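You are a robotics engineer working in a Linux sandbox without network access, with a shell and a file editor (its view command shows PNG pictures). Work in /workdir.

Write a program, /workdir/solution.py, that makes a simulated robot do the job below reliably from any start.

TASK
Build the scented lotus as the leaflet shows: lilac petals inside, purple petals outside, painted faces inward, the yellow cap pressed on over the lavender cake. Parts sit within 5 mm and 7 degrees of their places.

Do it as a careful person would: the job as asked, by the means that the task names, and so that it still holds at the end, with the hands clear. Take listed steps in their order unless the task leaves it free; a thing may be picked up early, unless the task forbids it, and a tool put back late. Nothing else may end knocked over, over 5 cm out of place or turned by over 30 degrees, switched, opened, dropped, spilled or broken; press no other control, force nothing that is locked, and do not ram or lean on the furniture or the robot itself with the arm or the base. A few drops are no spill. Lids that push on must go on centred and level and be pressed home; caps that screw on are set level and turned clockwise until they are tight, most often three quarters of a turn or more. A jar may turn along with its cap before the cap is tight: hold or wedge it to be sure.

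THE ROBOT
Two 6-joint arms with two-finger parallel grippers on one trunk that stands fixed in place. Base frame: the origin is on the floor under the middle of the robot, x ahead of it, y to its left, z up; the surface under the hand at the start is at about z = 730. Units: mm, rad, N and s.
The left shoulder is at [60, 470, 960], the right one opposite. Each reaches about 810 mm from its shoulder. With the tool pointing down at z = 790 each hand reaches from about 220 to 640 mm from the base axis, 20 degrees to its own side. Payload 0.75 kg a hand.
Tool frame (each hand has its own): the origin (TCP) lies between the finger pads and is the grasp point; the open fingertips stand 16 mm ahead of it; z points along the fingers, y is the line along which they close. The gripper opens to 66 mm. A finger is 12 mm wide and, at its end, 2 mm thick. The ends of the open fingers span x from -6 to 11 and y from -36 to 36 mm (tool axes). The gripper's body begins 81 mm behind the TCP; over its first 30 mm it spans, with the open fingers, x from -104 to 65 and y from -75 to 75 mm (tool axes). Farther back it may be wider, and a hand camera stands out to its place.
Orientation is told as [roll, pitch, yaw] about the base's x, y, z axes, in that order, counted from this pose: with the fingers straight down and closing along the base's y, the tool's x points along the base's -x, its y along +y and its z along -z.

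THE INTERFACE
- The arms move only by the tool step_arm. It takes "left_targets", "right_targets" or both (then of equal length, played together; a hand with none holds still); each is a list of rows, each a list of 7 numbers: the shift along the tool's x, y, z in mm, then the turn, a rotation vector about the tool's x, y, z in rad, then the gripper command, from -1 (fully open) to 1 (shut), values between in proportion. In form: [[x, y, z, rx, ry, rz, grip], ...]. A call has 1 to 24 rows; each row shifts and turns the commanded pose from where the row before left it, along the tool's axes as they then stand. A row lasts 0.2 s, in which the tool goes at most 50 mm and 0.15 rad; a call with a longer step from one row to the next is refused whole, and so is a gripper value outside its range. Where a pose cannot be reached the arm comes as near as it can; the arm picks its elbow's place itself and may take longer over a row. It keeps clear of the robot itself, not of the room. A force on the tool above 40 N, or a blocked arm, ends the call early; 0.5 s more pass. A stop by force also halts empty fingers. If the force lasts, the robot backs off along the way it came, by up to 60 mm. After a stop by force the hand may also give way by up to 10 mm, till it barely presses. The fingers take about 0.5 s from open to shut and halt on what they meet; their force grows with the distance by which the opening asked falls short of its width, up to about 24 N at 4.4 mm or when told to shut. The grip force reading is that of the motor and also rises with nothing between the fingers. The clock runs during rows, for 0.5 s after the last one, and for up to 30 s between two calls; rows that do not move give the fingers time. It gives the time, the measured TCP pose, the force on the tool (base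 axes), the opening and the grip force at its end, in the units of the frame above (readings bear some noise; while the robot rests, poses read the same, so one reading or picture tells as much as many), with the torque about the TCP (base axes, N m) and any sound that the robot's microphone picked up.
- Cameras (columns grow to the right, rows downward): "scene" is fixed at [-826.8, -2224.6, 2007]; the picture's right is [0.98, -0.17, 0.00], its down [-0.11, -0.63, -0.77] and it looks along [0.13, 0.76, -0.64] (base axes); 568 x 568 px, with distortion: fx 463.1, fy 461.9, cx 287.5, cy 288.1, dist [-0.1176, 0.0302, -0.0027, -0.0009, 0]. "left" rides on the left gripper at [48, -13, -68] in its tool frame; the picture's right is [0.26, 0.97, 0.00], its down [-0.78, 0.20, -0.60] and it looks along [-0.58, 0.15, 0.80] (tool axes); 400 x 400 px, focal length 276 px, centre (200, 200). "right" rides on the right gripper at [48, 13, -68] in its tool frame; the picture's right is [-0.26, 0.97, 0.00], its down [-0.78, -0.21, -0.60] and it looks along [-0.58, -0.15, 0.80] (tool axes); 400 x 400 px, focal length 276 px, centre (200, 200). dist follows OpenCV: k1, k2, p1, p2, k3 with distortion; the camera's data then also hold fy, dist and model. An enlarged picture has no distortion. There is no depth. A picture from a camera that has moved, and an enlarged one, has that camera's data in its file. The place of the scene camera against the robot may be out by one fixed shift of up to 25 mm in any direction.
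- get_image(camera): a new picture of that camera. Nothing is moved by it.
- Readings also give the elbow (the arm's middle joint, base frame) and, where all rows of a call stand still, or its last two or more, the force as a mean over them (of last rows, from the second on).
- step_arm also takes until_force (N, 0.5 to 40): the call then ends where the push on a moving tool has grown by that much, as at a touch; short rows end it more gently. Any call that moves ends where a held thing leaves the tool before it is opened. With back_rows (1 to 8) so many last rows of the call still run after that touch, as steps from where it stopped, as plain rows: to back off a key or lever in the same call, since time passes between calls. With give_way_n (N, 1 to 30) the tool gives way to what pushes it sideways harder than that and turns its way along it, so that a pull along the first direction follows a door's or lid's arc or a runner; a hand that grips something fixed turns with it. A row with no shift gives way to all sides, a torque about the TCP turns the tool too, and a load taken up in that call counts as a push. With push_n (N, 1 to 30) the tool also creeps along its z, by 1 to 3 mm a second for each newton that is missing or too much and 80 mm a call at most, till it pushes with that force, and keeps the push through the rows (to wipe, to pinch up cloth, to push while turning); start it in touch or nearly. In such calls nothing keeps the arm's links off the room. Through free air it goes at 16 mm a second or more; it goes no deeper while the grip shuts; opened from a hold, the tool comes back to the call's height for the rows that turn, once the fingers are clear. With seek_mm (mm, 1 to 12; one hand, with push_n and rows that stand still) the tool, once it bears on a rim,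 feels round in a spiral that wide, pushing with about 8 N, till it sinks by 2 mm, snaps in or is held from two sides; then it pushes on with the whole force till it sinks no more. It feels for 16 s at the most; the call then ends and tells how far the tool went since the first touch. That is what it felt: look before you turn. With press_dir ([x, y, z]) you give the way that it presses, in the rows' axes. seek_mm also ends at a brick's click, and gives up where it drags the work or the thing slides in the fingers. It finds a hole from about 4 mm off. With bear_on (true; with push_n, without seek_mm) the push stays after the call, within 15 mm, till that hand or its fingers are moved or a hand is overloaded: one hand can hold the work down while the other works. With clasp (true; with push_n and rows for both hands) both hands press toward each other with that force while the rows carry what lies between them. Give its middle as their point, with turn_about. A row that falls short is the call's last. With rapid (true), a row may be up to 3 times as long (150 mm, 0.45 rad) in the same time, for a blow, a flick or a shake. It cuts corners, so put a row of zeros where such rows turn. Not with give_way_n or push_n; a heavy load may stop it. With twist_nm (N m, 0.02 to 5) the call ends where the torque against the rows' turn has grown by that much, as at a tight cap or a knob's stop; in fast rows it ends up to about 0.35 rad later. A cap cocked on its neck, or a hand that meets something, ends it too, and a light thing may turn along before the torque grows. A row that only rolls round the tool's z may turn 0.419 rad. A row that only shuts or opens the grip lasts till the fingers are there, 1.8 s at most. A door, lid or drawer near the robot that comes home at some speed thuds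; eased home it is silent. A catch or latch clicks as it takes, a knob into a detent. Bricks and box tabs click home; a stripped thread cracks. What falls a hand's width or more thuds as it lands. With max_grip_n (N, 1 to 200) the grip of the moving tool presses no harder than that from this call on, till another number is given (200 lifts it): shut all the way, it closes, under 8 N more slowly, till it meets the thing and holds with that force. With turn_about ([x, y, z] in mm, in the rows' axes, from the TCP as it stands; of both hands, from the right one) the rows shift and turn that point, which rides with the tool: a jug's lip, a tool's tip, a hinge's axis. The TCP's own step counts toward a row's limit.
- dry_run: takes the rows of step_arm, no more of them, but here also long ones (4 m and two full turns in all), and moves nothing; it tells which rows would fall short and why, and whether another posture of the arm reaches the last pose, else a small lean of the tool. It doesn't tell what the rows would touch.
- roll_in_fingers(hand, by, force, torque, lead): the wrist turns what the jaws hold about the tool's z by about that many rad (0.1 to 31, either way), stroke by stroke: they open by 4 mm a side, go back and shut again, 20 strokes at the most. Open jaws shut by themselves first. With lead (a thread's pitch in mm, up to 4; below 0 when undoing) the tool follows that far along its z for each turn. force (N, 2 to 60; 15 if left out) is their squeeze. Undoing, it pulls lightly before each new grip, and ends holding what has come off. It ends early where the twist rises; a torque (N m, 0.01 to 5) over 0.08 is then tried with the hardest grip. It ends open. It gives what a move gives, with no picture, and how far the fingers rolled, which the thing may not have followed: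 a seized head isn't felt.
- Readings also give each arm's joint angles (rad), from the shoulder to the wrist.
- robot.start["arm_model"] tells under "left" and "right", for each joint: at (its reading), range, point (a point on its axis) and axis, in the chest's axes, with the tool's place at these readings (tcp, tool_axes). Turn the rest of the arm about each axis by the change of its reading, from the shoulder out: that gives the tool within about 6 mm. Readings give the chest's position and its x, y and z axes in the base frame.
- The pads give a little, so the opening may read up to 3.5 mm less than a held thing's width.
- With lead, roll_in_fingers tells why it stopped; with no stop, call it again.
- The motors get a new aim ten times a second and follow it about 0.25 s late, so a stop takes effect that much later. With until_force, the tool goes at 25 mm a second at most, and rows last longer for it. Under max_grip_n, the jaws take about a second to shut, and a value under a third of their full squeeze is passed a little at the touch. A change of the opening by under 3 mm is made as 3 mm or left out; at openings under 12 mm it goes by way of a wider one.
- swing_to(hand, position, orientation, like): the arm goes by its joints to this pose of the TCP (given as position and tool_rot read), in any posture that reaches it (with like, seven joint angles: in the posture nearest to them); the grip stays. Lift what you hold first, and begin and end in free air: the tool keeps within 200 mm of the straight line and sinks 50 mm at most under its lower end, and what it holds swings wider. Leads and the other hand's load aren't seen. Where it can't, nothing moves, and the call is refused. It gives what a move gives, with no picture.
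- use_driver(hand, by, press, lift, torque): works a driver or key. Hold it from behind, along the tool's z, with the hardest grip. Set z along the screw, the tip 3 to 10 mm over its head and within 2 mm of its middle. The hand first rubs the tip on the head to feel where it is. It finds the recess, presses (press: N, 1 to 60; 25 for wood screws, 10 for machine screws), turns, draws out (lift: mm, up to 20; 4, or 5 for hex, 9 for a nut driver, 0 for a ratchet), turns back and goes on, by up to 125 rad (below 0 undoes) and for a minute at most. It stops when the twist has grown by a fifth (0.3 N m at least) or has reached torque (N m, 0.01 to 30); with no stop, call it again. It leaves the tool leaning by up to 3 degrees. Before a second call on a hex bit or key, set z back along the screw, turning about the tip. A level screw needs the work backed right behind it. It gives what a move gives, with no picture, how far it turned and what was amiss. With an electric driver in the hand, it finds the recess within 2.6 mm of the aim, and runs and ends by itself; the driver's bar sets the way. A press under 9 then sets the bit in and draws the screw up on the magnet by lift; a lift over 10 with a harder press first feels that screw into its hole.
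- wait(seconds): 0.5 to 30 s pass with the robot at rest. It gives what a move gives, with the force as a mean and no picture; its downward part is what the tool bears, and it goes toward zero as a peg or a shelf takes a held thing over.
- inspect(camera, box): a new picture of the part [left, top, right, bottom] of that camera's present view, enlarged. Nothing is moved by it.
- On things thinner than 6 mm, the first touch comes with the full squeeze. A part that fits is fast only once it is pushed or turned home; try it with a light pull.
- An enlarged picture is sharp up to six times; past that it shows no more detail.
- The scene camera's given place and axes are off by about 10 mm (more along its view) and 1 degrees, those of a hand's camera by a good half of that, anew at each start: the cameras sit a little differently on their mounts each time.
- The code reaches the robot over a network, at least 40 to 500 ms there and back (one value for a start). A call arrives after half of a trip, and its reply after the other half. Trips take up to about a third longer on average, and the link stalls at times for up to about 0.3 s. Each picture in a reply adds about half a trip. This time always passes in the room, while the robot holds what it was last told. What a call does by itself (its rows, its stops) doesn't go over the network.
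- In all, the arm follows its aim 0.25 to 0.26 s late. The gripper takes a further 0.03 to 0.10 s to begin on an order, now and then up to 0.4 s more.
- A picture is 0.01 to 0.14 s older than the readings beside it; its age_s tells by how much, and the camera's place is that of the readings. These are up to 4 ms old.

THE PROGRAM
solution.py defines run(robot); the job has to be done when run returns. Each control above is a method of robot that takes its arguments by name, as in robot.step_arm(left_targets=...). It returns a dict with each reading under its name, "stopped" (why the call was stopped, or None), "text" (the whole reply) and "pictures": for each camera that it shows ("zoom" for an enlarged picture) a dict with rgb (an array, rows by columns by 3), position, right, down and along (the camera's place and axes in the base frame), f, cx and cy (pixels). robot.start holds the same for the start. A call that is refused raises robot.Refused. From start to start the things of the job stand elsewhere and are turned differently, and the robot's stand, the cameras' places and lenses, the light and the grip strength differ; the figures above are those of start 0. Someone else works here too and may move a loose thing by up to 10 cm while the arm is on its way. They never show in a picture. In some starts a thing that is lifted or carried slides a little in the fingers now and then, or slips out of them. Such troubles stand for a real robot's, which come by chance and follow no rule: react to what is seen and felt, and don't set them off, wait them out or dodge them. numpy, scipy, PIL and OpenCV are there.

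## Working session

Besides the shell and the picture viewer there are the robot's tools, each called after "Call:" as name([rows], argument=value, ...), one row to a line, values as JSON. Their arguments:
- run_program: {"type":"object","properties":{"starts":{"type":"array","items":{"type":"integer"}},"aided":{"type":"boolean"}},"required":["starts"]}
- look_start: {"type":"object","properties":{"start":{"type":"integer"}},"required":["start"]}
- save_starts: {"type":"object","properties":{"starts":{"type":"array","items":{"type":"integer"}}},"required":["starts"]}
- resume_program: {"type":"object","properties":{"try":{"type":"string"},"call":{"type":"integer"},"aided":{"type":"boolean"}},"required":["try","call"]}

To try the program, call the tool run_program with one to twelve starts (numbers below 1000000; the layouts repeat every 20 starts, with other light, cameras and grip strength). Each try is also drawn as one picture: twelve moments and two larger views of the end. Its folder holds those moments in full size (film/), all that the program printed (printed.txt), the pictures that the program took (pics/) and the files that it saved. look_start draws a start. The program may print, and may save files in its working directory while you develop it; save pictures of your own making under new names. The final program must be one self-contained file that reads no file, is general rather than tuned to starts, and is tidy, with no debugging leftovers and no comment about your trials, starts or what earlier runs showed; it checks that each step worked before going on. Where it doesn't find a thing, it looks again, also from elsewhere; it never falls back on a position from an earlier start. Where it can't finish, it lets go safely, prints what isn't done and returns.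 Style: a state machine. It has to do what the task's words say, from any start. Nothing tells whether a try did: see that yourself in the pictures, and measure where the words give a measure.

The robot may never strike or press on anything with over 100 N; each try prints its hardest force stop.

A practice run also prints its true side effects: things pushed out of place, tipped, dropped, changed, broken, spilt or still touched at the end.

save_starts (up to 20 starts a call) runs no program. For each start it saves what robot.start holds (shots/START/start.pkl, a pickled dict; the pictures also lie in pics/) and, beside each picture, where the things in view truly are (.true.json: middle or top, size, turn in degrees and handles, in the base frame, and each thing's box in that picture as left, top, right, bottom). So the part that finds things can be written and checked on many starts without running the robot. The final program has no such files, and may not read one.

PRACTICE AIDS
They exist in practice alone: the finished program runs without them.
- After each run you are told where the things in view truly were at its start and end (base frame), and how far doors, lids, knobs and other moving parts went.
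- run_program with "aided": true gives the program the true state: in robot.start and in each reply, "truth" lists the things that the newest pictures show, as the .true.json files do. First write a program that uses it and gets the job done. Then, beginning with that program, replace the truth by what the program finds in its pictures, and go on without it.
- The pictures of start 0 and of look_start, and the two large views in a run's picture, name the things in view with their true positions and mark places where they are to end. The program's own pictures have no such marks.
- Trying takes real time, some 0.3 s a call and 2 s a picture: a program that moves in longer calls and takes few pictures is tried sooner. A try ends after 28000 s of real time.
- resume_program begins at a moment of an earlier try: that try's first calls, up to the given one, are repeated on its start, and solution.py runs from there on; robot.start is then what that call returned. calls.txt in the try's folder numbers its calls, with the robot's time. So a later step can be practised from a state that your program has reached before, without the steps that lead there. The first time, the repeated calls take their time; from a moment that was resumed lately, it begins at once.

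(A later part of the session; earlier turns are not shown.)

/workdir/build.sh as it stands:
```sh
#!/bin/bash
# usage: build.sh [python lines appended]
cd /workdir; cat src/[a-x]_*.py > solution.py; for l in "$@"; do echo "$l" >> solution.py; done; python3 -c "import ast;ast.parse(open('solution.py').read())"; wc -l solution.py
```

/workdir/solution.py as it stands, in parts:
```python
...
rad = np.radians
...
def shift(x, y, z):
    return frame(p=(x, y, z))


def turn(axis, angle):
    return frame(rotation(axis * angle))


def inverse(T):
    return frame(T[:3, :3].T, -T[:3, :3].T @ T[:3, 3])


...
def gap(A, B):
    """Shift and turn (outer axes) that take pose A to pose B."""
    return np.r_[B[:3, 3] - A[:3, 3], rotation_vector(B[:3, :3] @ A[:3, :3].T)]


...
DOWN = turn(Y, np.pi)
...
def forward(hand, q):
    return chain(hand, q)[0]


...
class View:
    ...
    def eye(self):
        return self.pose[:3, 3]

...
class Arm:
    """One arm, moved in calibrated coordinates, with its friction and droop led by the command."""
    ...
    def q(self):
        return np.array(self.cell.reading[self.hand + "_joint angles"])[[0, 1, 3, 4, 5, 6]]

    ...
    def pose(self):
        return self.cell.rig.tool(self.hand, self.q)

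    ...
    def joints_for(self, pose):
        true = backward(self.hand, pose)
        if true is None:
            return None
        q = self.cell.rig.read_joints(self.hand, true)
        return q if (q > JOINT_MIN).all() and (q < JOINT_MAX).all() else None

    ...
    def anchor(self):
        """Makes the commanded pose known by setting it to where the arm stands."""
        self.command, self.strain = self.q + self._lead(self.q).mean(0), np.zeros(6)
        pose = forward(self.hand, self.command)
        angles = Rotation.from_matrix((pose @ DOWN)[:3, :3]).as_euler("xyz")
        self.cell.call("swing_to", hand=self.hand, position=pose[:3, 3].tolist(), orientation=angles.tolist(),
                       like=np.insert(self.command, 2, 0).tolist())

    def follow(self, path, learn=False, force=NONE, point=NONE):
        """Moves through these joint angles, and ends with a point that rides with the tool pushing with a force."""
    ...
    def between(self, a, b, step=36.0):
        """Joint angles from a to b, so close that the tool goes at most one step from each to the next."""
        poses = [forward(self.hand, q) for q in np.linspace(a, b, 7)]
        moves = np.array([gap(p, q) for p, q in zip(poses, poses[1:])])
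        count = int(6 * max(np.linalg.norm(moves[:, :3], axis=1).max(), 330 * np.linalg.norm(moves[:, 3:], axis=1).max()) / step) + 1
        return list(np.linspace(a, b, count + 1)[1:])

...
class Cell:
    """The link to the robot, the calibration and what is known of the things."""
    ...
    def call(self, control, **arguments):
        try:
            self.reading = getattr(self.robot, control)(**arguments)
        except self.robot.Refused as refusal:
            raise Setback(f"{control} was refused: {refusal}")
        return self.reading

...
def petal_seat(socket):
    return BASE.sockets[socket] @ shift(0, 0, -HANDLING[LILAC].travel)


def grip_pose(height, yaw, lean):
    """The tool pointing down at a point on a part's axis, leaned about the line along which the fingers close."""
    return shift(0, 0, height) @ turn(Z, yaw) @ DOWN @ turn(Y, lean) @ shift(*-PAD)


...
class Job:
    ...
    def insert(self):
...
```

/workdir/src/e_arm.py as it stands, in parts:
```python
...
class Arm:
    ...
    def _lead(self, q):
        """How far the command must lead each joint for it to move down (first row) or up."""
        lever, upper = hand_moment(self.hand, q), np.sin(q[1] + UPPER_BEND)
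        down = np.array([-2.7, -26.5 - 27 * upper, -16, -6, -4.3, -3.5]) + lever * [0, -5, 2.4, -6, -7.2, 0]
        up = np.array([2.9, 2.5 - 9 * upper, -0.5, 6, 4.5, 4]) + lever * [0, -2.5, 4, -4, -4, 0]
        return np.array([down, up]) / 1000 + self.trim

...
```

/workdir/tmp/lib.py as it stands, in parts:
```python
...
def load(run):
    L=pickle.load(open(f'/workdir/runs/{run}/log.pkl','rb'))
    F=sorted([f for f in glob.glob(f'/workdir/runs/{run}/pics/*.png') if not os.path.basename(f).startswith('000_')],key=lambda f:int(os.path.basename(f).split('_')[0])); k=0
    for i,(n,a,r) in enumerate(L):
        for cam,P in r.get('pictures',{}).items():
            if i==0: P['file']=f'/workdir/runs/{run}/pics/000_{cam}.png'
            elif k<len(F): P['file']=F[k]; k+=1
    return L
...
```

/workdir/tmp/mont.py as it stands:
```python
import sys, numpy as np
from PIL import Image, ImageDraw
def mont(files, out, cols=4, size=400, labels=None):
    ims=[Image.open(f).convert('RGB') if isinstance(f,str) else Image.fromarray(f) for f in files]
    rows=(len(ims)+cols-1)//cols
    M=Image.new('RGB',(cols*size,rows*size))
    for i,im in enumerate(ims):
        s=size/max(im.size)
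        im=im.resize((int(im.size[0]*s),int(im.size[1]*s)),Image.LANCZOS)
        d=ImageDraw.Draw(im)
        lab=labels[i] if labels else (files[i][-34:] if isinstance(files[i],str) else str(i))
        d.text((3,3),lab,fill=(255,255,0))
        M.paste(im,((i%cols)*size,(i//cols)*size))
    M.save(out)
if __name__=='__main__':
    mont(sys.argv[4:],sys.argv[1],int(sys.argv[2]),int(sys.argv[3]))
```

```bash
cd /workdir; cat runs/015_start0/id.txt; cat runs/015_start6/id.txt
```

```text
left 3 28 [-0.3  0.9 -0.9] [-0.3  0.5  2.2  2.4 -6.3  1.7] [-2.4 -4.3 -1.9  2.5  0.6 -5.2]
left 3 28 [0.1 0.8 0.4] [ 1.7  0.5 -1.8 -0.6  0.7  1.7] [-4.4 -4.3  2.1  6.3 -6.4 -5.2]
left 3 28 [-1.6 -1.8 -0.2] [-1.3 -1.5  3.2 -6.6 -4.3 -0.3] [-1.4 -2.3 -2.9  0.2 -1.4 -3.2]
left 3 26 [0.6 1.1 0.9] [ 2.1 -3.9  4.6  0.4 -4.3  1.8] [-4.8  0.1 -4.3  5.3 -1.4 -5.3]
left 3 24 [-0.8  1.2 -1. ] [-0.4  4.7 -4.9  2.5 -1.3 -3.2] [-2.3 -8.5  5.2  3.2 -4.4 -0.3]
left 3 22 [ 0.4  0.7 -1.1] [ 0.1  5.2 -5.4  2.5  3.7 -5.1] [-2.8 -9.1  5.7  3.2 -9.4  1.6]
left 3 22 [-2.3 -1.6 -0.5] [-1.9  3.2 -4.4 -6.5  0.7 -0.1] [-0.8 -7.1  4.7  0.1 -6.4  4.1]
left 3 20 [-0.4  0.5 -1.4] [-3.4  6.7 -7.8  7.6  3.6 -3. ] [  0.7 -10.6   8.1  -1.9  -9.3  -0.5]
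left 3 16 [ 0.1  0.6 -0.8] [-0.4  4.6 -5.5  2.7  3.4 -1.9] [-2.3 -8.5  5.8  3.  -9.1 -1.6]
left 3 8 [-1.  -0.6 -0.7] [-2.4  5.  -7.2  1.   4.8 -6.6] [ -0.3  -9.    7.5  -7.4 -10.5   3.1]
left 8 28 [-0.1  1.3 -0.9] [-0.3  5.5 -6.8  4.4  2.7 -2.3] [-2.4 -9.3  7.1  1.3 -8.4 -1.2]
left 8 28 [-1.9 -1.  -0.7] [ -1.3   7.5 -11.8  -4.6   7.7  -2.3] [ -1.4 -11.3  12.1  -1.7 -13.4  -1.2]
left 8 28 [ 0.5  0.1 -1.2] [-1.3  7.5 -9.8  4.4  9.7 -5.3] [ -1.4 -11.3  10.1   0.5 -15.4   1.8]
left 8 26 [-2.4 -1.6 -0.1] [-2.9  1.1 -2.4 -4.6 -1.3  1.8] [ 0.2 -4.9  2.7 -1.8 -4.4 -5.3]
left 8 24 [-1.8 -0.6 -0.2] [ -2.4   7.7 -13.9  -0.5   9.7  -0.2] [ -0.3 -11.5  14.2  -5.9 -15.4  -3.3]
left 8 22 [-0.1  1.8 -0.3] [ -1.9   7.2 -12.4   9.5   7.7  -2.1] [ -0.8 -11.1  12.7  -3.8 -13.4  -1.4]
left 8 22 [-2.1 -0.2 -1.8] [  0.1   9.2 -10.4  -6.5   2.7  -0.1] [ -2.8 -13.1  10.7   0.   -8.4  -3.4]
left 8 20 [-2.6 -1.1 -1. ] [ -1.4   9.7 -14.8  -6.4   8.6  -2. ] [ -1.3 -13.6  15.1  -0.1 -14.3  -1.5]
left 8 16 [-2.8 -0.9 -1.5] [ -2.4  11.6 -16.5  -4.3   8.4  -2.9] [ -0.3 -15.5  16.8  -2.2 -14.1  -0.6]
left 8 8 [-2.6 -0.2 -2.6] [ -0.4  12.  -13.2  -7.    2.8   2.4] [ -2.3 -16.   13.5   0.6  -8.5  -5.9]
right 3 28 [-0.2  1.1 -0.7] [-3.1  0.8  1.5  0.6 -4.3 -1.6] [  0.4  -2.8 -16.3  -7.6  -3.2   5.6]
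right 3 28 [-0.5 -1.  -0.1] [ 0.9 -0.2  1.5 -0.4 -5.3 -1.6] [  2.   -1.8 -16.3  -6.6  -2.2   5.6]
right 3 28 [ 0.5 -1.9 -0.6] [ 5.9  2.8 -1.5 -7.4  1.7  7.4] [ -3.   -4.8 -13.3   0.4  -9.2  -3.4]
right 3 26 [ 1.  -1.4 -0.7] [ 4.6  1.3  3.  -8.  -3.3  4.1] [ -1.7  -3.3 -17.8   1.   -4.2  -0.1]
right 3 24 [-0.1 -0.4 -0.8] [ 2.3  1.7  1.5 -8.6 -4.3  6.8] [  0.6  -3.8 -16.3   1.6  -3.2  -2.8]
right 3 22 [-0.4 -2.3 -0.2] [ 5.   2.2 -2.9 -3.2  0.6  1.5] [ -2.1  -4.3 -11.9  -3.8  -8.1   2.5]
right 3 22 [ 0.6 -1.2 -0.1] [ 3.   0.2  1.1 -2.2 -0.4  5.5] [ -0.1  -2.3 -15.9  -4.8  -7.1  -1.5]
right 3 20 [ 0.2 -2.3  0.3] [ 5.7 -2.4  5.7 -8.7 -7.5  7.2] [ -2.8   0.2 -20.5   1.8  -0.   -3.2]
right 3 16 [-0.5  0.6 -0.3] [ -3.9  -0.5   2.1   6.1  -6.7 -12.5] [  1.2  -1.7 -16.9 -13.1  -0.8  16.5]
right 3 8 [ 1.2  0.7 -0.3] [-3.2 -2.   6.4  5.  -6.6 -7.9] [  0.5  -0.5 -21.2 -11.9  -0.9  11.9]
right 8 28 [ 0.5  1.1 -0.7] [ -4.1  -0.2   3.5   4.6  -5.3 -11.6] [  1.4  -1.8 -18.3 -11.6  -2.2  15.6]
right 8 28 [-0.   1.3 -0.3] [-3.1 -0.2  1.5  0.6 -2.3 -1.6] [  0.4  -1.8 -16.3  -7.6  -5.2   5.6]
right 8 28 [-0.   1.4 -0.5] [ -6.1  -0.2   1.5   9.6  -4.3 -16.6] [  3.4  -1.8 -16.3 -16.6  -3.2  20.6]
right 8 26 [-0.3  2.5 -0.6] [-3.4  1.3  0.  -6.  -0.3  4.1] [  0.7  -3.3 -14.8  -1.   -7.2  -0.1]
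right 8 24 [-0.8  0.7 -0. ] [-2.7 -1.3  2.5  0.4 -6.3 -4.2] [ -0.   -0.8 -17.3  -7.4  -1.2   8.2]
right 8 22 [-1.1  1.2 -0.7] [-2.   3.2 -3.9 -3.2  0.6  3.5] [ -0.7  -5.3 -10.9  -3.8  -8.1   0.5]
right 8 22 [-1.4  1.6 -1. ] [ -6.    3.2  -3.9   6.8  -2.4 -10.5] [  3.3  -5.3 -10.9 -13.8  -5.1  14.5]
right 8 20 [-1.6  0.8 -1.3] [-1.3  6.6 -9.3 -1.7  4.5 -0.8] [ -1.4  -8.8  -5.5  -5.2 -12.    4.8]
right 8 16 [-2.4  2.5 -0.4] [-5.9  2.5 -5.9  1.1  0.3 -7.5] [ 3.2 -4.7 -8.9 -8.1 -7.8 11.5]
right 8 8 [-3.2  2.2 -0.4] [ -6.2   5.  -12.6   7.    6.4 -12.9] [  3.5  -7.5  -2.2 -13.9 -13.9  16.9]
left 3 28 [ 0.1 -1.6 -0.9] [-0.3  0.5  2.2 -4.6  0.7  3.7] [-2.4 -4.3 -1.9 -1.8 -6.4 -7.2]
left 3 28 [-0.1 -1.1 -1.3] [ 1.7  2.5  0.2 -7.6  0.7  3.7] [-4.4 -6.3  0.1  1.2 -6.4 -7.2]
left 3 28 [ 0.8  0.7 -1.3] [-1.3  3.5 -1.8  6.4  0.7 -2.3] [-1.4 -7.3  2.1 -0.7 -6.4 -1.2]
left 3 26 [-0.2  0.4 -0.2] [ 0.1  0.1  0.6  0.4 -2.3  3.8] [-2.8 -3.9 -0.3  5.3 -3.4 -7.3]
left 3 24 [-0.5 -1.4 -1.6] [ 0.6  4.7 -2.9 -7.5  2.7 -3.2] [-3.3 -8.5  3.2  1.1 -8.4 -0.3]
left 3 22 [1.1 1.3 0.1] [ 0.1  0.2 -0.4  6.5  0.7 -5.1] [-2.8 -4.1  0.7 -1.7 -6.4  1.6]
left 3 22 [-0.3  0.6 -1.1] [-1.9  2.2 -0.4  4.5 -3.3 -5.1] [-0.8 -6.1  0.7  1.2 -2.4  1.6]
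left 3 20 [ 1.5  1.4 -0.5] [ 0.6  2.7 -2.8  6.6  3.6 -5. ] [-3.3 -6.6  3.1 -0.9 -9.3  1.5]
left 3 16 [ 0.2  1.2 -0.6] [-0.4  2.6 -2.5  4.7 -0.6  0.1] [-2.3 -6.5  2.8  1.  -5.1 -3.6]
left 3 8 [-0.7 -0.4 -0.4] [-0.4  3.  -4.2 -2.   2.8 -4.6] [-2.3 -7.   4.5 -4.4 -8.5  1.1]
left 8 28 [-1.9 -1.2 -1. ] [-0.3  5.5 -6.8 -7.6  2.7  3.7] [-2.4 -9.3  7.1  1.2 -8.4 -7.2]
left 8 28 [-1.7 -0.5 -0.4] [-0.3  5.5 -8.8 -4.6  4.7 -5.3] [ -2.4  -9.3   9.1  -1.8 -10.4   1.8]
left 8 28 [-0.4 -0.  -0.6] [ -3.3   9.5 -15.8   6.4  13.7 -10.3] [  0.6 -13.3  16.1  -1.5 -19.4   6.8]
left 8 26 [ 0.6  0.6 -1.6] [-0.9  7.1 -7.4  4.4  5.7  1.8] [ -1.8 -10.9   7.7   1.3 -11.4  -5.3]
left 8 24 [-0.5  1.  -0.4] [ 0.6  4.7 -6.9  0.5  2.7  4.8] [-3.3 -8.5  7.2  5.2 -8.4 -8.3]
left 8 22 [ 0.6  2.1 -0.5] [ 0.1  5.2 -7.4  7.5  3.7 -0.1] [-2.8 -9.1  7.7 -1.8 -9.4 -3.4]
left 8 22 [-1.2 -0.3 -0.9] [ 1.1  3.2 -2.4 -6.5 -1.3 -2.1] [-3.8 -7.1  2.7  0.1 -4.4 -1.4]
left 8 20 [-0.9  2.4 -1.7] [ -1.4   9.7 -11.8   7.6   1.6  -2. ] [ -1.3 -13.6  12.1  -2.8  -7.3  -1.5]
left 8 16 [ 0.9  2.9 -1.1] [  1.6   8.6 -11.5   7.7   6.4   0.1] [ -4.3 -12.5  11.8  -2.  -12.1  -3.6]
left 8 8 [ 0.6  3.1 -1.1] [ 3.6  6.  -6.2  3.  -0.2  4.4] [ -6.3 -10.    6.5   2.7  -5.5  -7.9]
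right 3 28 [-1.5  0.1 -0. ] [ 0.9  0.8 -1.5 -7.4 -2.3  5.4] [ -3.6  -2.8 -13.3   0.4  -5.2  -1.4]
right 3 28 [-0.3 -1.4 -0.1] [ 0.9 -0.2  1.5  2.6 -5.3 -6.6] [  2.   -1.8 -16.3  -9.6  -2.2  10.6]
right 3 28 [-0.3 -0.6 -0.7] [  2.9   0.8   3.5 -11.4  -7.3  11.4] [ -0.   -2.8 -18.3   4.4  -0.2  -7.4]
right 3 26 [-1.1 -1.  -1.1] [-0.4  4.3 -4.   4.  -3.3 -7.9] [  3.3  -6.3 -10.8 -11.   -4.2  11.9]
right 3 24 [-0.8  0.1 -0.3] [ -1.7  -1.3   4.5  -1.6 -10.3  -2.2] [ -1.   -0.8 -19.3  -5.4   2.8   6.2]
right 3 22 [-2.  -0.9  0.2] [  3.    0.2  -0.9 -10.2  -4.4  10.5] [ -5.7  -2.3 -13.9   3.2  -3.1  -6.5]
right 3 22 [-1.9 -2.6  0.2] [ 3.   2.2 -5.9  3.8 -0.4 -6.5] [ -0.1  -4.3  -8.9 -10.8  -7.1  10.5]
right 3 20 [-1.7 -0.8 -0.5] [-1.3  1.6 -1.3  3.3 -7.5 -6.8] [ -1.4  -3.8 -13.5 -10.2  -0.   10.8]
right 3 16 [-1.3  0.2 -1.1] [ 0.1  2.5  1.1 -9.9 -8.7  8.5] [ -2.8  -4.7 -15.9   2.9   1.2  -4.5]
right 3 8 [-1.1 -1.   0.2] [ 2.8 -1.   2.4 -9.  -6.6 12.1] [ -5.5  -1.5 -17.2   2.1  -0.9  -8.1]
right 8 28 [ 0.1  0.4 -0.8] [-1.1 -0.2  5.5 -4.4 -9.3  4.4] [ -1.6  -1.8 -20.3  -2.6   1.8  -0.4]
right 8 28 [-0.4 -0.8 -0.8] [ 0.9  0.8  3.5 -4.4 -9.3  0.4] [ -3.6  -2.8 -18.3  -2.6   1.8   3.6]
right 8 28 [-2.   0.4  0.1] [-1.1 -0.2 -0.5 -4.4 -5.3  2.4] [ -1.6  -1.8 -14.3  -2.6  -2.2   1.6]
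right 8 26 [-1.6  0.3 -0.9] [-0.4  2.3  0.  -8.  -7.3  4.1] [ -2.3  -4.3 -14.8   1.   -0.2  -0.1]
right 8 24 [-1.6  0.5 -0.1] [-1.7  1.7 -4.5  0.4  0.7 -4.2] [ -1.   -3.8 -10.3  -7.4  -8.2   8.2]
right 8 22 [-2.2  0.9 -0.8] [-1.   3.2 -2.9 -9.2 -4.4 10.5] [ -1.7  -5.3 -11.9   2.2  -3.1  -6.5]
right 8 22 [-2.9  0.1  0.1] [ 1.   2.2 -5.9 -9.2 -0.4  3.5] [-3.7 -4.3 -8.9  2.2 -7.1  0.5]
right 8 20 [-3.9  0.9 -0.4] [-1.3  4.6 -9.3 -7.7 -0.5 -0.8] [-1.4 -6.8 -5.5  0.8 -7.   4.8]
right 8 16 [-2.8  0.8 -0. ] [ 0.1  2.5 -5.9 -9.9  0.3 10.5] [-2.8 -4.7 -8.9  2.9 -7.8 -6.5]
right 8 8 [-3.9  1.  -0.3] [ -4.2   5.  -12.6   5.    3.4 -12.9] [  1.5  -7.5  -2.2 -11.9 -10.9  16.9]
```

```bash
cd /workdir; cat > dev/id2.py <<'E'
Arm.follow=_follow
def run(robot):
    import pickle
    cell=Cell(robot); out=[]
    for hand,k in (('left',2),('right',7)):
        a=cell.arms[hand]; a.anchor()
        base=shift(440,90 if hand=='left' else -40,739+120)@turn(Z,rad(90 if hand=='left' else -30))
        seat=base@petal_seat(k)
        for yaw in (90,-90):
            grip=grip_pose(59,rad(yaw),rad(-3)); q=a.joints_for(seat@shift(0,0,25)@grip)
            if q is not None and abs(q[5])<2.2: break
        a.follow(a.between(a.q,q))
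    A=list(cell.arms.values())
    def step(d,n=1):
        rows={}
        for a in A:
            P=[forward(a.hand,a.command+d*k/n) for k in range(n+1)]; a.command=a.command+d
            rows[a.hand+'_targets']=[[*map(float,gap(np.eye(4),inverse(p)@r)),-1] for p,r in zip(P,P[1:])]+[[0,0,0,0,0,0,-1]]
        cell.call('step_arm',**rows); out.append([(a.command.copy(),a.q,cell.reading[a.hand+'_position']) for a in A])
    step(np.zeros(6))
    for j,s in enumerate([2,8,5,4,4,4]):
        for k in [1]*6+[-1]*12+[1]*6: step(np.eye(6)[j]*k*s/1000)
    pickle.dump(out,open('id.pkl','wb'))
E
./build.sh; cat dev/id2.py >> solution.py
```

```text
1745 solution.py
```

Call:
run_program(starts=[0])

```text
start 0: the program ran to its end; ended at 157 s after 149 calls; force stops 0; side effects: none; picture: runs/016_start0/film.png
truly, at the start (base frame, mm): scent cup middle [455.0, 189.0, 752.0], turned 164.0 degrees; lavender cake middle [514.0, 219.0, 754.0], turned 73.0 degrees; lilac petal middle [308.0, 255.0, 810.0], turned -90.0 degrees; lilac petal middle [368.0, 292.0, 810.0], turned -90.0 degrees; lilac petal middle [428.0, 329.0, 810.0], turned -90.0 degrees; lilac petal middle [488.0, 366.0, 810.0], turned -90.0 degrees; lilac petal middle [548.0, 403.0, 810.0], turned -90.0 degrees; purple petal middle [301.0, -195.0, 825.0], turned -90.0 degrees; purple petal middle [361.0, -232.0, 825.0], turned -90.0 degrees; purple petal middle [421.0, -269.0, 825.0], turned -90.0 degrees; purple petal middle [481.0, -306.0, 825.0], turned -90.0 degrees; purple petal middle [541.0, -343.0, 825.0], turned -90.0 degrees; flower heart cap middle [329.0, -321.0, 754.0], turned -47.0 degrees; lotus base middle [465.0, 30.0, 764.0], turned -90.0 degrees; grey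 craft board middle [430.0, 30.0, 744.0], turned -90.0 degrees
truly, at the end (base frame, mm): scent cup middle [455.0, 189.0, 752.0], turned 164.0 degrees; lavender cake middle [514.0, 219.0, 754.0], turned 73.0 degrees; lilac petal middle [308.0, 255.0, 810.0], turned -90.0 degrees; lilac petal middle [368.0, 292.0, 810.0], turned -90.0 degrees; lilac petal middle [428.0, 329.0, 810.0], turned -90.0 degrees; lilac petal middle [488.0, 366.0, 810.0], turned -90.0 degrees; lilac petal middle [548.0, 403.0, 810.0], turned -90.0 degrees; purple petal middle [301.0, -195.0, 825.0], turned -90.0 degrees; purple petal middle [361.0, -232.0, 825.0], turned -90.0 degrees; purple petal middle [421.0, -269.0, 825.0], turned -90.0 degrees; purple petal middle [481.0, -306.0, 825.0], turned -90.0 degrees; purple petal middle [541.0, -343.0, 825.0], turned -90.0 degrees; flower heart cap middle [329.0, -321.0, 754.0], turned -47.0 degrees; lotus base middle [465.0, 30.0, 764.0], turned -90.0 degrees; grey craft board middle [430.0, 30.0, 744.0], turned -90.0 degrees; scented lotus leaflet middle [731.0, 67.0, 863.0], turned -87.0 degrees
```

```bash
cd /workdir; python3 - <<'E'
import pickle,numpy as np
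np.set_printoptions(precision=2,suppress=True,linewidth=200)
o=pickle.load(open('runs/016_start0/id.pkl','rb'))
for h in (0,1):
    print(o[0][h][1],(o[0][h][0]-o[0][h][1])*1000)
    for j in range(6):
        seg=o[1+24*j:25+24*j]; q0=o[24*j][h][1]; c0=o[0][h][0]
        print('joint',j,'cmd',np.array([round((s[h][0]-c0)[j]*1000) for s in seg]))
        for i in range(6):
            v=np.array([round((s[h][1]-o[0][h][1])[i]*1000) for s in seg])
            if i==j or np.ptp(v)>1: print('   ',i,'*' if i==j else ' ','    ',v)
E
```

```text
[ 0.87  0.33  1.41 -0.07  1.2  -1.  ] [ 0.3  -4.14 -8.91 -1.41 -6.12 -0.8 ]
joint 0 cmd [  2   4   6   8  10  12  10   8   6   4   2   0  -2  -4  -6  -8 -10 -12 -10  -8  -6  -4  -2   0]
    0 *      [ 0  1  5  7  8 12 12 12 10  7  7  5  1  0 -4 -7 -7 -7 -7 -7 -7 -7 -4 -2]
    1        [0 0 1 1 1 1 1 1 1 1 3 3 3 3 5 5 5 5 5 5 5 5 5 7]
    2        [-1 -1 -1 -1 -1 -1 -1  0  0  0 -1 -1 -3 -3 -3 -3 -3 -3 -3 -1 -3 -3 -3 -3]
    3        [ 0 -2 -2 -4 -4 -5 -5 -5 -5 -5 -5 -5 -5 -5  2  2  0 -4 -4 -4 -2 -2 -2 -2]
    4        [ 0  0  0 -2 -2 -3 -3 -3 -5 -5 -2 -2  0  0  0 -2 -3 -5 -5 -5 -2 -2 -2  2]
    5        [ 0  0  2  0  0  2  2  2  0 -3 -3 -3 -3 -5 -5 -5 -5 -1  0  4 -5 -5 -3 -1]
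joint 1 cmd [  8  16  24  32  40  48  40  32  24  16   8   0  -8 -16 -24 -32 -40 -48 -40 -32 -24 -16  -8   0]
    1 *      [ 7 15 26 29 38 49 49 49 49 49 49 40 35 26 19 10  3 -7 -7 -7 -7 -9 -7  1]
    2        [ -3  -3  -3  -3  -3  -3  -5 -15 -15 -13 -13 -12 -10 -10 -10 -10 -10 -10  -8  -7  -7  -7  -7  -7]
    3        [-2 -2 -2 -2 -2 -4 -2 -2 -2  2  2  2  2  2  2  2  2  2  2 -2  0 -4 -4 -4]
    4        [-7 -7 -2 -7 -7 -5  0  7  2  2  0 -2  4  2  2  2  2  2 -3 -3 -3 -5 -7 -5]
joint 2 cmd [  5  10  15  20  25  30  25  20  15  10   5   0  -5 -10 -15 -20 -25 -30 -25 -20 -15 -10  -5   0]
    1        [3 5 5 5 5 5 5 5 5 7 7 7 7 7 7 7 8 8 8 8 8 8 8 8]
    2 *      [ -7  -3   6   7  16  23  23  23  13  13   7  -3  -5  -7 -17 -22 -31 -33 -33 -27 -26 -26 -15 -10]
    3        [-4 -4 -4 -4 -4 -4 -4 -2 -2  0 -2 -2  0 -2 -2 -2 -2  0  0  0  0 -4 -4 -4]
    4        [ 2  0 -7 -2 -3 -5 -3 -2 -2 -2 -2  0  0  0  2  0  2  2 -3 -5 -5 -3 -3 -5]
    5        [-1 -1 -1 -1 -1 -1 -1 -1 -1 -1 -1 -1 -1 -1 -1 -1 -1 -1 -1 -1 -1 -3 -1 -1]
joint 3 cmd [  4   8  12  16  20  24  20  16  12   8   4   0  -4  -8 -12 -16 -20 -24 -20 -16 -12  -8  -4   0]
    1        [ 8  8  8  8  8  8  8  8 10 10 10 10 10 10 10 10 10 10 10 10 10 10 10 10]
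    2        [-8 -8 -8 -7 -7 -7 -7 -7 -5 -5 -5 -5 -7 -7 -7 -7 -8 -7 -7 -7 -7 -7 -7 -7]
    3 *      [ -4   2   9   9  14  21  21  17  14  10   5   3   3  -5 -16 -16 -16 -24 -24 -18 -18 -12  -5  -5]
    4        [-5 -5 -5 -5 -5 -5 -5 -5 -5 -5 -5 -5 -5  2  2  2  2 -3 -3 -3 -3 -3 -3 -3]
    5        [-1 -1 -3 -3 -3 -3 -3 -3 -3 -3 -3 -3 -3 -3 -1 -1 -1 -1 -1 -3 -3 -3 -5 -3]
joint 4 cmd [  4   8  12  16  20  24  20  16  12   8   4   0  -4  -8 -12 -16 -20 -24 -20 -16 -12  -8  -4   0]
    1        [10 10 10 12 12 12 12 12 12 12 12 12 12 12 12 12 12 12 12 12 12 12 12 12]
    2        [-7 -7 -7 -7 -5 -5 -3 -3 -3 -5 -5 -7 -7 -7 -7 -7 -7 -8 -8 -8 -7 -7 -7 -7]
    3        [-5 -4 -4 -4 -4 -4 -4 -4 -4 -4 -4 -4  0  0  0 -2 -2 -4 -4 -4 -4 -4 -4 -4]
    4 *      [ -3   4   4   7   9   9   9  11   9   9   4   4  -9 -10 -10 -16 -16 -23 -26 -19 -19 -12 -12  -5]
    5        [-5 -3 -5 -3 -3 -3 -3 -3 -3 -3 -5 -5 -7 -7 -7 -7 -7 -7 -7 -1 -1  0  0  0]
joint 5 cmd [  4   8  12  16  20  24  20  16  12   8   4   0  -4  -8 -12 -16 -20 -24 -20 -16 -12  -8  -4   0]
    1        [12 12 12 14 14 14 14 14 14 14 14 14 14 14 14 14 14 14 14 14 14 14 14 14]
    2        [ -8  -7  -7  -7  -7  -7  -7  -7  -7  -7  -7  -7  -7  -8  -8  -8  -8  -8 -10  -8  -8  -8  -8  -8]
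    3        [-4 -4 -4  2  2 -2 -2 -2  0  2  0  0  0  0  0  3 -4 -4 -4 -4 -4 -2 -2 -2]
    4        [-5 -5 -5 -5 -5 -3 -3 -2 -2 -3 -2 -2  0  2  2  2  2  2  2 -2 -2 -2 -3 -3]
    5 *      [  0   6   6  11  11  20  20  20  11  11   6   6   0  -5  -7 -17 -19 -19 -19 -19 -19 -12 -12  -7]
[ 0.94  0.07  1.9  -0.26  0.65  1.96] [ -0.22 -32.98   5.77 -11.71 -11.61  10.49]
joint 0 cmd [  2   4   6   8  10  12  10   8   6   4   2   0  -2  -4  -6  -8 -10 -12 -10  -8  -6  -4  -2   0]
    0 *      [  0   2   4   4   5   7   7   7   5   5   5   4   2  -2  -3  -5  -8 -12 -12  -8  -7  -5  -2   0]
    1        [ 0  0 -2 -2 -2 -2 -4 -4 -4 -4 -4 -6 -6 -6 -6 -6 -7 -7 -7 -7 -7 -9 -9 -9]
    2        [ 4  4  4  6  6  6  6  6  7  7  7  7  7  7  7  9  9  9 11 11 11 13 13 13]
    3        [ -3  -5  -8  -7  -7  -5  -5  -3  -3  -3 -14 -14 -14 -10  -8 -14 -14 -12 -12 -14 -15 -17 -17 -19]
    4        [ -1  -1  -1  -3  -3  -5  -5  -8  -8  -8  -8  -7  -7  -7  -7 -12 -14 -14 -14 -14 -14 -14 -14 -14]
    5        [ 4  9 12  9  9  7  5  2  2  2 16 16 12  7  4 14 14  9  9 14 18 18 18 21]
joint 1 cmd [  8  16  24  32  40  48  40  32  24  16   8   0  -8 -16 -24 -32 -40 -48 -40 -32 -24 -16  -8   0]
    0        [ 0  0  0  0  0  0 -2 -2 -2 -2  0  2  2  2  2  2  2  2  2 -2 -2 -2 -2 -3]
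    1 *      [ -9  -9  -9   0  10  17  17  17  17  17   8   1  -7 -16 -25 -34 -44 -48 -48 -48 -48 -48 -39 -28]
    2        [13 13 13 13 13 13 13 13 11 11 11 11 11 11 11 11 11 11 11 11 13 13 13 11]
    3        [-12 -12  -5 -12 -12 -12  -5  -8  -8  -8 -15 -12 -17  -1 -15 -10 -17 -15 -15  -8  -8 -14  -3   0]
    4        [-12 -14 -14 -14 -10  -7  -8  -8  -8  -8  -5  -1  -1  -7  -8  -8 -10  -7 -10 -10 -12 -12 -12 -10]
    5        [ 9 11  7 12 14 14  2  5  7  7 14 14 18  4 12 12 16 14 14  9  9 14  0 -3]
joint 2 cmd [  5  10  15  20  25  30  25  20  15  10   5   0  -5 -10 -15 -20 -25 -30 -25 -20 -15 -10  -5   0]
    0        [-3 -3 -3 -3 -3 -2 -2 -2  0  0  0  0  0  0  0  0  0  0  0  0  0  0  0  0]
    1        [-28 -28 -28 -28 -27 -27 -27 -25 -25 -25 -25 -25 -25 -23 -23 -23 -23 -23 -23 -23 -23 -23 -23 -23]
    2 *      [ 11  14  18  23  28  34  34  34  28  28  16  14   9   6  -1  -5  -8 -15 -15 -14 -12 -10  -3   2]
    3        [  0 -12 -10 -10 -10 -10 -10 -10 -10 -12  -8 -15  -8 -10 -10  -7 -10 -10 -10 -14  -7 -17 -19 -19]
    4        [-12 -12 -12 -12 -12 -12  -5  -5  -1 -10  -1  -8  -3  -5  -3  -1  -1  -5  -5 -12 -12  -8  -8  -8]
    5        [-3  5  7  7 11 12 11 12 12 12 11 16  7 11 11 11 12  7  7 12 11 16 19 19]
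joint 3 cmd [  4   8  12  16  20  24  20  16  12   8   4   0  -4  -8 -12 -16 -20 -24 -20 -16 -12  -8  -4   0]
    0        [ 0 -2 -2 -2 -2 -2 -2 -2 -2 -2 -2  0  0  0  0  0 -2  0  0  0  0  2  2  2]
    1        [-23 -23 -23 -23 -23 -23 -23 -23 -21 -21 -21 -21 -21 -21 -21 -21 -21 -21 -21 -21 -21 -21 -21 -21]
    2        [6 7 7 7 9 9 9 9 9 9 9 9 9 9 9 9 9 9 7 7 7 7 7 7]
    3 *      [-19   0   0   0  11  11  11  11   4   4   4 -12 -19 -19 -17 -24 -22 -38 -38 -27 -27 -27 -17 -17]
    4        [ -8 -14  -8  -8  -8 -10 -10 -10 -10 -10  -8  -5 -12 -12 -12  -8  -8  -7  -7  -7  -7  -7  -7  -7]
    5        [21  4 12 14  9  9  9  9  9  7  5 18 18 14 11  7  7 16 16 14 14 18 16 16]
joint 4 cmd [  4   8  12  16  20  24  20  16  12   8   4   0  -4  -8 -12 -16 -20 -24 -20 -16 -12  -8  -4   0]
    0        [ 2  2  0  0  0  0  0  0  0  0  0  0  2  2  2  2  2  2  2 -2 -2 -2 -2 -2]
    2        [7 9 9 9 9 9 9 9 9 9 9 9 9 9 9 9 9 9 9 9 9 9 9 9]
    3        [-17 -17  -7  -7  -7 -10 -10 -10 -10 -10  -8  -8 -20 -14 -12 -12 -10 -10 -10  -8  -8 -10 -10 -14]
    4 *      [ -7  -7  -1   0   0  11  11  11   4   4   0   0  -7 -17 -17 -17 -22 -22 -22 -24 -21 -21 -21 -17]
    5        [16 16  7  7  7  7  7  7  7  7  7  7 21 14 12 12 12 12 12 12 11 14 14 16]
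joint 5 cmd [  4   8  12  16  20  24  20  16  12   8   4   0  -4  -8 -12 -16 -20 -24 -20 -16 -12  -8  -4   0]
    0        [-2  0  0  0  0  0  0  0  0  0  0  0  0  0  0  0 -2 -2 -2 -2  2  2  2  2]
    2        [ 9 11 11 11 11 11 11  9  9  9 11 11 11  9  9  9  9  9 11 11 11  9  9  9]
    3        [-14 -14 -12 -12 -12  -8 -12 -12  -3  -8  -8 -15 -15 -14  -5  -5  -5  -7  -7  -7 -15 -15 -15 -15]
    4        [-17 -17 -17 -15 -15 -15 -10  -8  -8 -14 -14 -14 -14  -7  -7  -7  -8 -12 -12 -12  -8  -8  -8  -8]
    5 *      [ 16  16  23  23  23  30  33  33  21  21  18  18  18   7  -7  -7 -12 -12 -12 -12   5   5   5   5]
```

```bash
cd /workdir; python3 - <<'E'
s=open('dev/id2.py').read().split("    step(np.zeros(6))")[0]
s+='''
    def note(t): out.append((t,[(a.command.copy(),a.q) for a in A]))
    def zero(n,d=0):
        cell.call('step_arm',**{a.hand+'_targets':[[0,0,d*(-1)**k,0,0,0,-1] for k in range(n)] for a in A})
    def swing_to(a,q):
        a.command=q; pose=forward(a.hand,q)
        cell.call("swing_to", hand=a.hand, position=pose[:3, 3].tolist(), orientation=Rotation.from_matrix((pose @ DOWN)[:3, :3]).as_euler("xyz").tolist(), like=np.insert(q, 2, 0).tolist())
    for i in range(14): zero(1); note('zero1')
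    for i in range(10): zero(6); note('zero6')
    for i in range(14): zero(2,0.01); note('tiny')
    for i in range(6): cell.call('wait',seconds=1); note('wait')
    for i in range(12):
        for a in A: swing_to(a,a.command)
        note('swing')
    for k in [1]*5+[-1]*10:
        for a in A: swing_to(a,a.command+np.eye(6)[4]*k*.004)
        note('swing4')
    pickle.dump(out,open('id.pkl','wb'))
'''
open('dev/id3.py','w').write(s)
E
./build.sh; cat dev/id3.py >> solution.py
```

```text
1745 solution.py
```

Call:
run_program(starts=[0])

```text
start 0: the program ran to its end; ended at 107 s after 102 calls; force stops 0; side effects: none; picture: runs/017_start0/film.png
truly, at the start (base frame, mm): scent cup middle [455.0, 189.0, 752.0], turned 164.0 degrees; lavender cake middle [514.0, 219.0, 754.0], turned 73.0 degrees; lilac petal middle [308.0, 255.0, 810.0], turned -90.0 degrees; lilac petal middle [368.0, 292.0, 810.0], turned -90.0 degrees; lilac petal middle [428.0, 329.0, 810.0], turned -90.0 degrees; lilac petal middle [488.0, 366.0, 810.0], turned -90.0 degrees; lilac petal middle [548.0, 403.0, 810.0], turned -90.0 degrees; purple petal middle [301.0, -195.0, 825.0], turned -90.0 degrees; purple petal middle [361.0, -232.0, 825.0], turned -90.0 degrees; purple petal middle [421.0, -269.0, 825.0], turned -90.0 degrees; purple petal middle [481.0, -306.0, 825.0], turned -90.0 degrees; purple petal middle [541.0, -343.0, 825.0], turned -90.0 degrees; flower heart cap middle [329.0, -321.0, 754.0], turned -47.0 degrees; lotus base middle [465.0, 30.0, 764.0], turned -90.0 degrees; grey craft board middle [430.0, 30.0, 744.0], turned -90.0 degrees
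truly, at the end (base frame, mm): scent cup middle [455.0, 189.0, 752.0], turned 164.0 degrees; lavender cake middle [514.0, 219.0, 754.0], turned 73.0 degrees; lilac petal middle [308.0, 255.0, 810.0], turned -90.0 degrees; lilac petal middle [368.0, 292.0, 810.0], turned -90.0 degrees; lilac petal middle [428.0, 329.0, 810.0], turned -90.0 degrees; lilac petal middle [488.0, 366.0, 810.0], turned -90.0 degrees; lilac petal middle [548.0, 403.0, 810.0], turned -90.0 degrees; purple petal middle [301.0, -195.0, 825.0], turned -90.0 degrees; purple petal middle [361.0, -232.0, 825.0], turned -90.0 degrees; purple petal middle [421.0, -269.0, 825.0], turned -90.0 degrees; purple petal middle [481.0, -306.0, 825.0], turned -90.0 degrees; purple petal middle [541.0, -343.0, 825.0], turned -90.0 degrees; flower heart cap middle [329.0, -321.0, 754.0], turned -47.0 degrees; lotus base middle [465.0, 30.0, 764.0], turned -90.0 degrees; grey craft board middle [430.0, 30.0, 744.0], turned -90.0 degrees; scented lotus leaflet middle [731.0, 67.0, 863.0], turned -87.0 degrees
```

```bash
cd /workdir; python3 - <<'E'
import pickle,numpy as np
np.set_printoptions(precision=2,suppress=True,linewidth=200)
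o=pickle.load(open('runs/017_start0/id.pkl','rb'))
for h in (0,1):
    for t in dict.fromkeys(x[0] for x in o):
        seg=[x[1][h] for x in o if x[0]==t]; print(h,t)
        for i in range(6): print('   ',i,np.array([round((s[1]-o[0][1][h][0])[i]*1000) for s in seg]))
E
tail -5 runs/017_start0/calls.txt | cut -c1-200
```

```text
0 zero1
    0 [0 0 0 0 0 0 0 0 0 0 0 1 1 1]
    1 [4 4 4 4 5 5 5 5 5 5 5 5 5 5]
    2 [9 9 8 8 8 8 8 8 8 8 8 8 6 6]
    3 [ 1  1  1 -1 -1 -1 -1 -1 -1 -1 -1 -1 -1 -1]
    4 [6 6 6 6 6 6 6 4 4 4 4 4 4 4]
    5 [1 1 1 1 1 1 1 1 1 1 1 1 1 1]
0 zero6
    0 [1 1 1 1 1 1 1 1 1 1]
    1 [7 7 7 7 9 9 9 9 9 9]
    2 [6 6 6 6 6 6 6 6 6 6]
    3 [-1 -1 -1 -1 -1 -1 -1 -1 -1 -1]
    4 [4 4 4 4 4 4 4 4 4 4]
    5 [1 1 1 1 1 1 1 1 1 1]
0 tiny
    0 [1 1 1 1 1 1 1 1 1 1 1 1 1 1]
    1 [ 9 11 11 11 11 11 11 11 11 11 11 11 11 11]
    2 [6 6 6 6 6 6 6 6 6 6 6 6 6 6]
    3 [-1 -1 -1 -1 -1 -1 -1 -1 -1 -1 -1 -1 -1 -1]
    4 [4 4 4 4 4 4 4 4 4 4 4 4 4 4]
    5 [1 1 1 1 1 1 1 1 1 1 1 1 1 1]
0 wait
    0 [1 1 1 1 1 1]
    1 [11 12 12 12 12 12]
    2 [6 6 6 6 6 6]
    3 [-1 -1 -1 -1 -1 -1]
    4 [4 4 4 4 4 4]
    5 [1 0 0 0 0 0]
0 swing
    0 [1 1 1 1 1 1 1 1 1 1 1 1]
    1 [12 12 12 12 12 14 14 14 14 14 14 14]
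    2 [6 6 6 4 4 4 4 4 4 4 4 4]
    3 [-1 -1 -1 -1 -1 -1 -1 -1 -1 -1 -1 -1]
    4 [4 3 3 3 3 3 3 3 3 3 3 3]
    5 [0 0 0 0 0 0 0 0 0 0 0 0]
0 swing4
    0 [1 1 0 0 0 0 0 0 0 0 0 1 1 1 1]
    1 [14 14 14 14 14 14 16 16 16 16 16 16 16 16 16]
    2 [4 4 6 4 6 6 4 4 4 4 4 4 4 2 2]
    3 [-1 -1 -1 -1 -1 -1 -1  1 -1 -1 -3 -3 -3 -3 -3]
    4 [  3  10  10  15  15  15  17  17  10   8   1   1  -6  -6 -15]
    5 [0 0 0 0 0 0 0 0 0 0 0 0 0 0 0]
1 zero1
    0 [ 0  0 -2 -2 -2 -2 -2 -2 -2 -2 -2 -2 -2 -2]
    1 [33 33 31 31 31 31 31 29 29 29 29 29 29 27]
    2 [-6 -6 -4 -4 -4 -4 -2 -2 -2 -2 -2 -2  0  0]
    3 [14 14 14 14 14 14 14 14 14 14 14 14 14 14]
    4 [12 12 12 12 12 12 12 12 12 11 11 11 11 11]
    5 [-13 -13 -13 -13 -13 -13 -13 -13 -13 -13 -13 -13 -13 -13]
1 zero6
    0 [-2 -2 -2 -2 -2 -2 -2 -2 -2 -2]
    1 [27 27 26 26 26 24 24 24 24 22]
    2 [0 0 0 0 0 0 0 0 1 1]
    3 [14 14 14 14 14 14 14 14 14 14]
    4 [11 11 11 11 11 11 11 11 11 11]
    5 [-13 -13 -13 -13 -13 -13 -13 -13 -13 -13]
1 tiny
    0 [-2 -2 -2 -2 -2 -2 -2 -2 -2 -2 -2 -2 -2 -2]
    1 [22 22 22 22 22 22 20 20 20 20 20 20 20 20]
    2 [1 1 1 1 1 1 1 1 1 1 1 1 1 1]
    3 [14 14 14 14 14 12 12 12 12 12 12 12  9  9]
    4 [11  9  9  9  9  9  9  9  9  9  9  9  9  9]
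    5 [-13 -13 -13 -13 -13 -13 -13 -13 -13 -13 -13 -13  -8  -8]
1 wait
    0 [-2 -2 -2 -2 -2 -2]
    1 [19 19 19 19 19 17]
    2 [1 3 3 3 3 5]
    3 [7 7 7 7 7 7]
    4 [9 7 7 7 7 7]
    5 [-8 -8 -8 -8 -8 -8]
1 swing
    0 [-2 -2 -2 -2 -2 -2 -2 -2 -2 -2 -2 -2]
    1 [17 17 17 17 17 17 17 17 17 17 15 15]
    2 [5 5 5 5 5 5 5 5 5 5 5 5]
    3 [7 7 7 7 7 7 7 7 5 5 5 5]
    4 [7 5 5 5 5 5 5 4 4 4 4 4]
    5 [-8 -8 -8 -8 -8 -8 -8 -8 -8 -8 -8 -8]
1 swing4
    0 [-2 -2 -2 -2 -2 -2 -2 -2  0 -2 -2 -2  0  0  0]
    1 [15 15 15 15 15 15 15 15 15 15 15 15 15 15 15]
    2 [5 5 5 5 5 7 5 5 5 5 5 5 5 5 5]
    3 [ 5  7  7  7  7  7  7 -2 -2  9  4  4 -3  5 -2]
    4 [  4   4  12  14  14  14  17  12  12   9   4   4  -3  -9 -14]
    5 [ -8  -8  -8  -8  -8  -8  -8   2   2 -10  -5  -5   6  -5   2]
98 103.5 s swing_to
99 104.3 s swing_to
100 105.2 s swing_to
101 106.0 s swing_to
102 106.8 s swing_to
```

```bash
cd /workdir; cat > tmp/s3.py <<'E'
exec(open('/workdir/tmp/lib.py').read())
import matplotlib
E
python3 -c "import matplotlib" ; cat > tmp/s3.py <<'E'
exec(open('/workdir/tmp/lib.py').read())
D=[]
for f in glob.glob('runs/01[123]*/moves.pkl'):
    for m in pickle.load(open(f,'rb')):
        if m['state'] in ('insert','release','turn_base'): continue
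        a=object.__new__(Arm); a.hand=m['hand']; a.trim=np.zeros((2,6)); L=a._lead(m['path'][-1])
        P=np.vstack([m['q0'],m['path']])
        D.append((P[-1]-P[max(0,len(P)-5)],m['c1']-m['q1']-L.mean(0),(L[1]-L[0])/2,m['c1']-m['path'][-1]-L.mean(0),len(P)-1,m['q1']-m['q0']))
mv,y,band,cmd,n,act=[np.array([d[i] for d in D]) for i in range(6)]
print(len(D))
for j in range(6):
    print('joint',j,'band',band[:,j].mean()*1000)
    e=[-1e4,-60,-20,-8,-3,-.7,.7,3,8,20,60,1e4]
    for lo,hi in zip(e,e[1:]):
        s=(mv[:,j]*1000>lo)&(mv[:,j]*1000<=hi)
        if s.sum()>1: print(f'   {lo:7.0f}..{hi:6.0f} n{s.sum():3d} lead {y[s,j].mean()*1000:6.1f} ±{y[s,j].std()*1000:4.1f}  cmdlead {cmd[s,j].mean()*1000:6.1f}')
E
python3 tmp/s3.py
```

```text
1197
joint 0 band 2.8
    -10000..   -60 n 82 lead    0.1 ± 5.1  cmdlead   -2.5
       -60..   -20 n 17 lead   -2.6 ± 4.1  cmdlead   -2.4
       -20..    -8 n 21 lead   -3.3 ± 2.0  cmdlead   -3.9
        -8..    -3 n 82 lead   -1.8 ± 5.1  cmdlead   -2.7
        -3..    -1 n121 lead   -0.9 ± 3.7  cmdlead   -2.0
        -1..     1 n472 lead    2.0 ± 4.1  cmdlead    1.7
         1..     3 n120 lead    4.9 ± 3.9  cmdlead    4.5
         3..     8 n132 lead    5.8 ± 5.1  cmdlead    5.5
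         8..    20 n 49 lead    2.2 ± 3.3  cmdlead    3.3
        20..    60 n 86 lead    4.8 ± 4.3  cmdlead    4.6
        60.. 10000 n 15 lead    3.7 ± 1.2  cmdlead    2.8
joint 1 band 21.987463951590016
    -10000..   -60 n150 lead  -10.9 ± 9.9  cmdlead  -16.4
       -60..   -20 n262 lead  -12.9 ±10.0  cmdlead  -17.2
       -20..    -8 n 96 lead  -14.0 ± 8.7  cmdlead  -16.0
        -8..    -3 n 55 lead  -18.2 ± 7.6  cmdlead  -18.8
        -3..    -1 n 31 lead  -15.9 ± 7.6  cmdlead  -18.7
        -1..     1 n 69 lead    7.0 ±21.1  cmdlead    7.5
         1..     3 n 42 lead   25.9 ± 9.2  cmdlead   29.5
         3..     8 n 84 lead   33.0 ±10.9  cmdlead   32.8
         8..    20 n 40 lead   36.8 ±11.4  cmdlead   31.9
        20..    60 n132 lead   30.6 ±10.4  cmdlead   30.5
        60.. 10000 n236 lead   27.7 ±11.7  cmdlead   28.2
joint 2 band 7.953555204212136
    -10000..   -60 n158 lead  -24.7 ±20.7  cmdlead  -19.8
       -60..   -20 n 95 lead  -21.0 ±19.1  cmdlead  -22.2
       -20..    -8 n183 lead  -25.3 ±18.9  cmdlead  -22.7
        -8..    -3 n202 lead  -20.1 ±17.6  cmdlead  -22.0
        -3..    -1 n 50 lead  -13.0 ±14.6  cmdlead  -17.6
        -1..     1 n 61 lead   -9.5 ±17.9  cmdlead   -8.2
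         1..     3 n 52 lead    1.1 ±10.2  cmdlead    4.9
         3..     8 n 81 lead    0.8 ±15.0  cmdlead    3.8
         8..    20 n 67 lead    5.0 ±12.6  cmdlead    3.9
        20..    60 n 43 lead    1.4 ±16.2  cmdlead    0.8
        60.. 10000 n205 lead   -1.8 ±15.7  cmdlead    2.8
joint 3 band 5.926887732075272
    -10000..   -60 n 33 lead  -11.0 ± 7.3  cmdlead  -18.6
       -60..   -20 n168 lead  -22.7 ±17.5  cmdlead  -22.0
       -20..    -8 n142 lead  -21.9 ±18.5  cmdlead  -19.9
        -8..    -3 n136 lead  -15.6 ±13.2  cmdlead  -21.5
        -3..    -1 n 80 lead  -13.6 ±15.9  cmdlead  -17.7
        -1..     1 n147 lead   -6.6 ±11.7  cmdlead  -10.9
         1..     3 n112 lead   -7.2 ±12.2  cmdlead   -1.1
         3..     8 n118 lead   -3.6 ±12.2  cmdlead    1.5
         8..    20 n140 lead  -11.5 ±13.3  cmdlead   -3.8
        20..    60 n 37 lead   -3.8 ±11.1  cmdlead   -2.4
        60.. 10000 n 84 lead   -9.3 ±16.0  cmdlead   -0.2
joint 4 band 4.753381773357833
    -10000..   -60 n126 lead    2.8 ±11.5  cmdlead    2.1
       -60..   -20 n291 lead    9.2 ±14.4  cmdlead    3.6
       -20..    -8 n 88 lead   18.6 ±18.1  cmdlead    8.9
        -8..    -3 n 68 lead    8.5 ±16.3  cmdlead    3.8
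        -3..    -1 n 36 lead    9.2 ±13.5  cmdlead    4.3
        -1..     1 n 60 lead   14.0 ±16.0  cmdlead   12.0
         1..     3 n 38 lead   20.0 ±17.3  cmdlead   21.9
         3..     8 n 97 lead   19.7 ±15.0  cmdlead   19.8
         8..    20 n100 lead   31.2 ±18.1  cmdlead   25.6
        20..    60 n162 lead   19.9 ±19.0  cmdlead   19.6
        60.. 10000 n131 lead   21.8 ±17.0  cmdlead   20.4
joint 5 band 3.7499999999999996
    -10000..   -60 n 95 lead   10.6 ±18.3  cmdlead    0.3
       -60..   -20 n 46 lead    4.7 ± 6.5  cmdlead    4.6
       -20..    -8 n110 lead    7.8 ±10.4  cmdlead    2.6
        -8..    -3 n 90 lead    9.1 ±17.0  cmdlead    1.6
        -3..    -1 n135 lead    7.4 ±12.2  cmdlead    1.6
        -1..     1 n 82 lead    9.9 ±16.4  cmdlead    8.2
         1..     3 n107 lead   18.1 ±15.8  cmdlead   26.4
         3..     8 n162 lead   18.6 ±14.7  cmdlead   25.5
         8..    20 n 85 lead   29.8 ±19.2  cmdlead   25.6
        20..    60 n137 lead   31.9 ±20.1  cmdlead   27.5
        60.. 10000 n148 lead   18.8 ±17.2  cmdlead   21.7Traceback (most recent call last):
  File "<string>", line 1, in <module>
    import matplotlib
ModuleNotFoundError: No module named 'matplotlib'
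```

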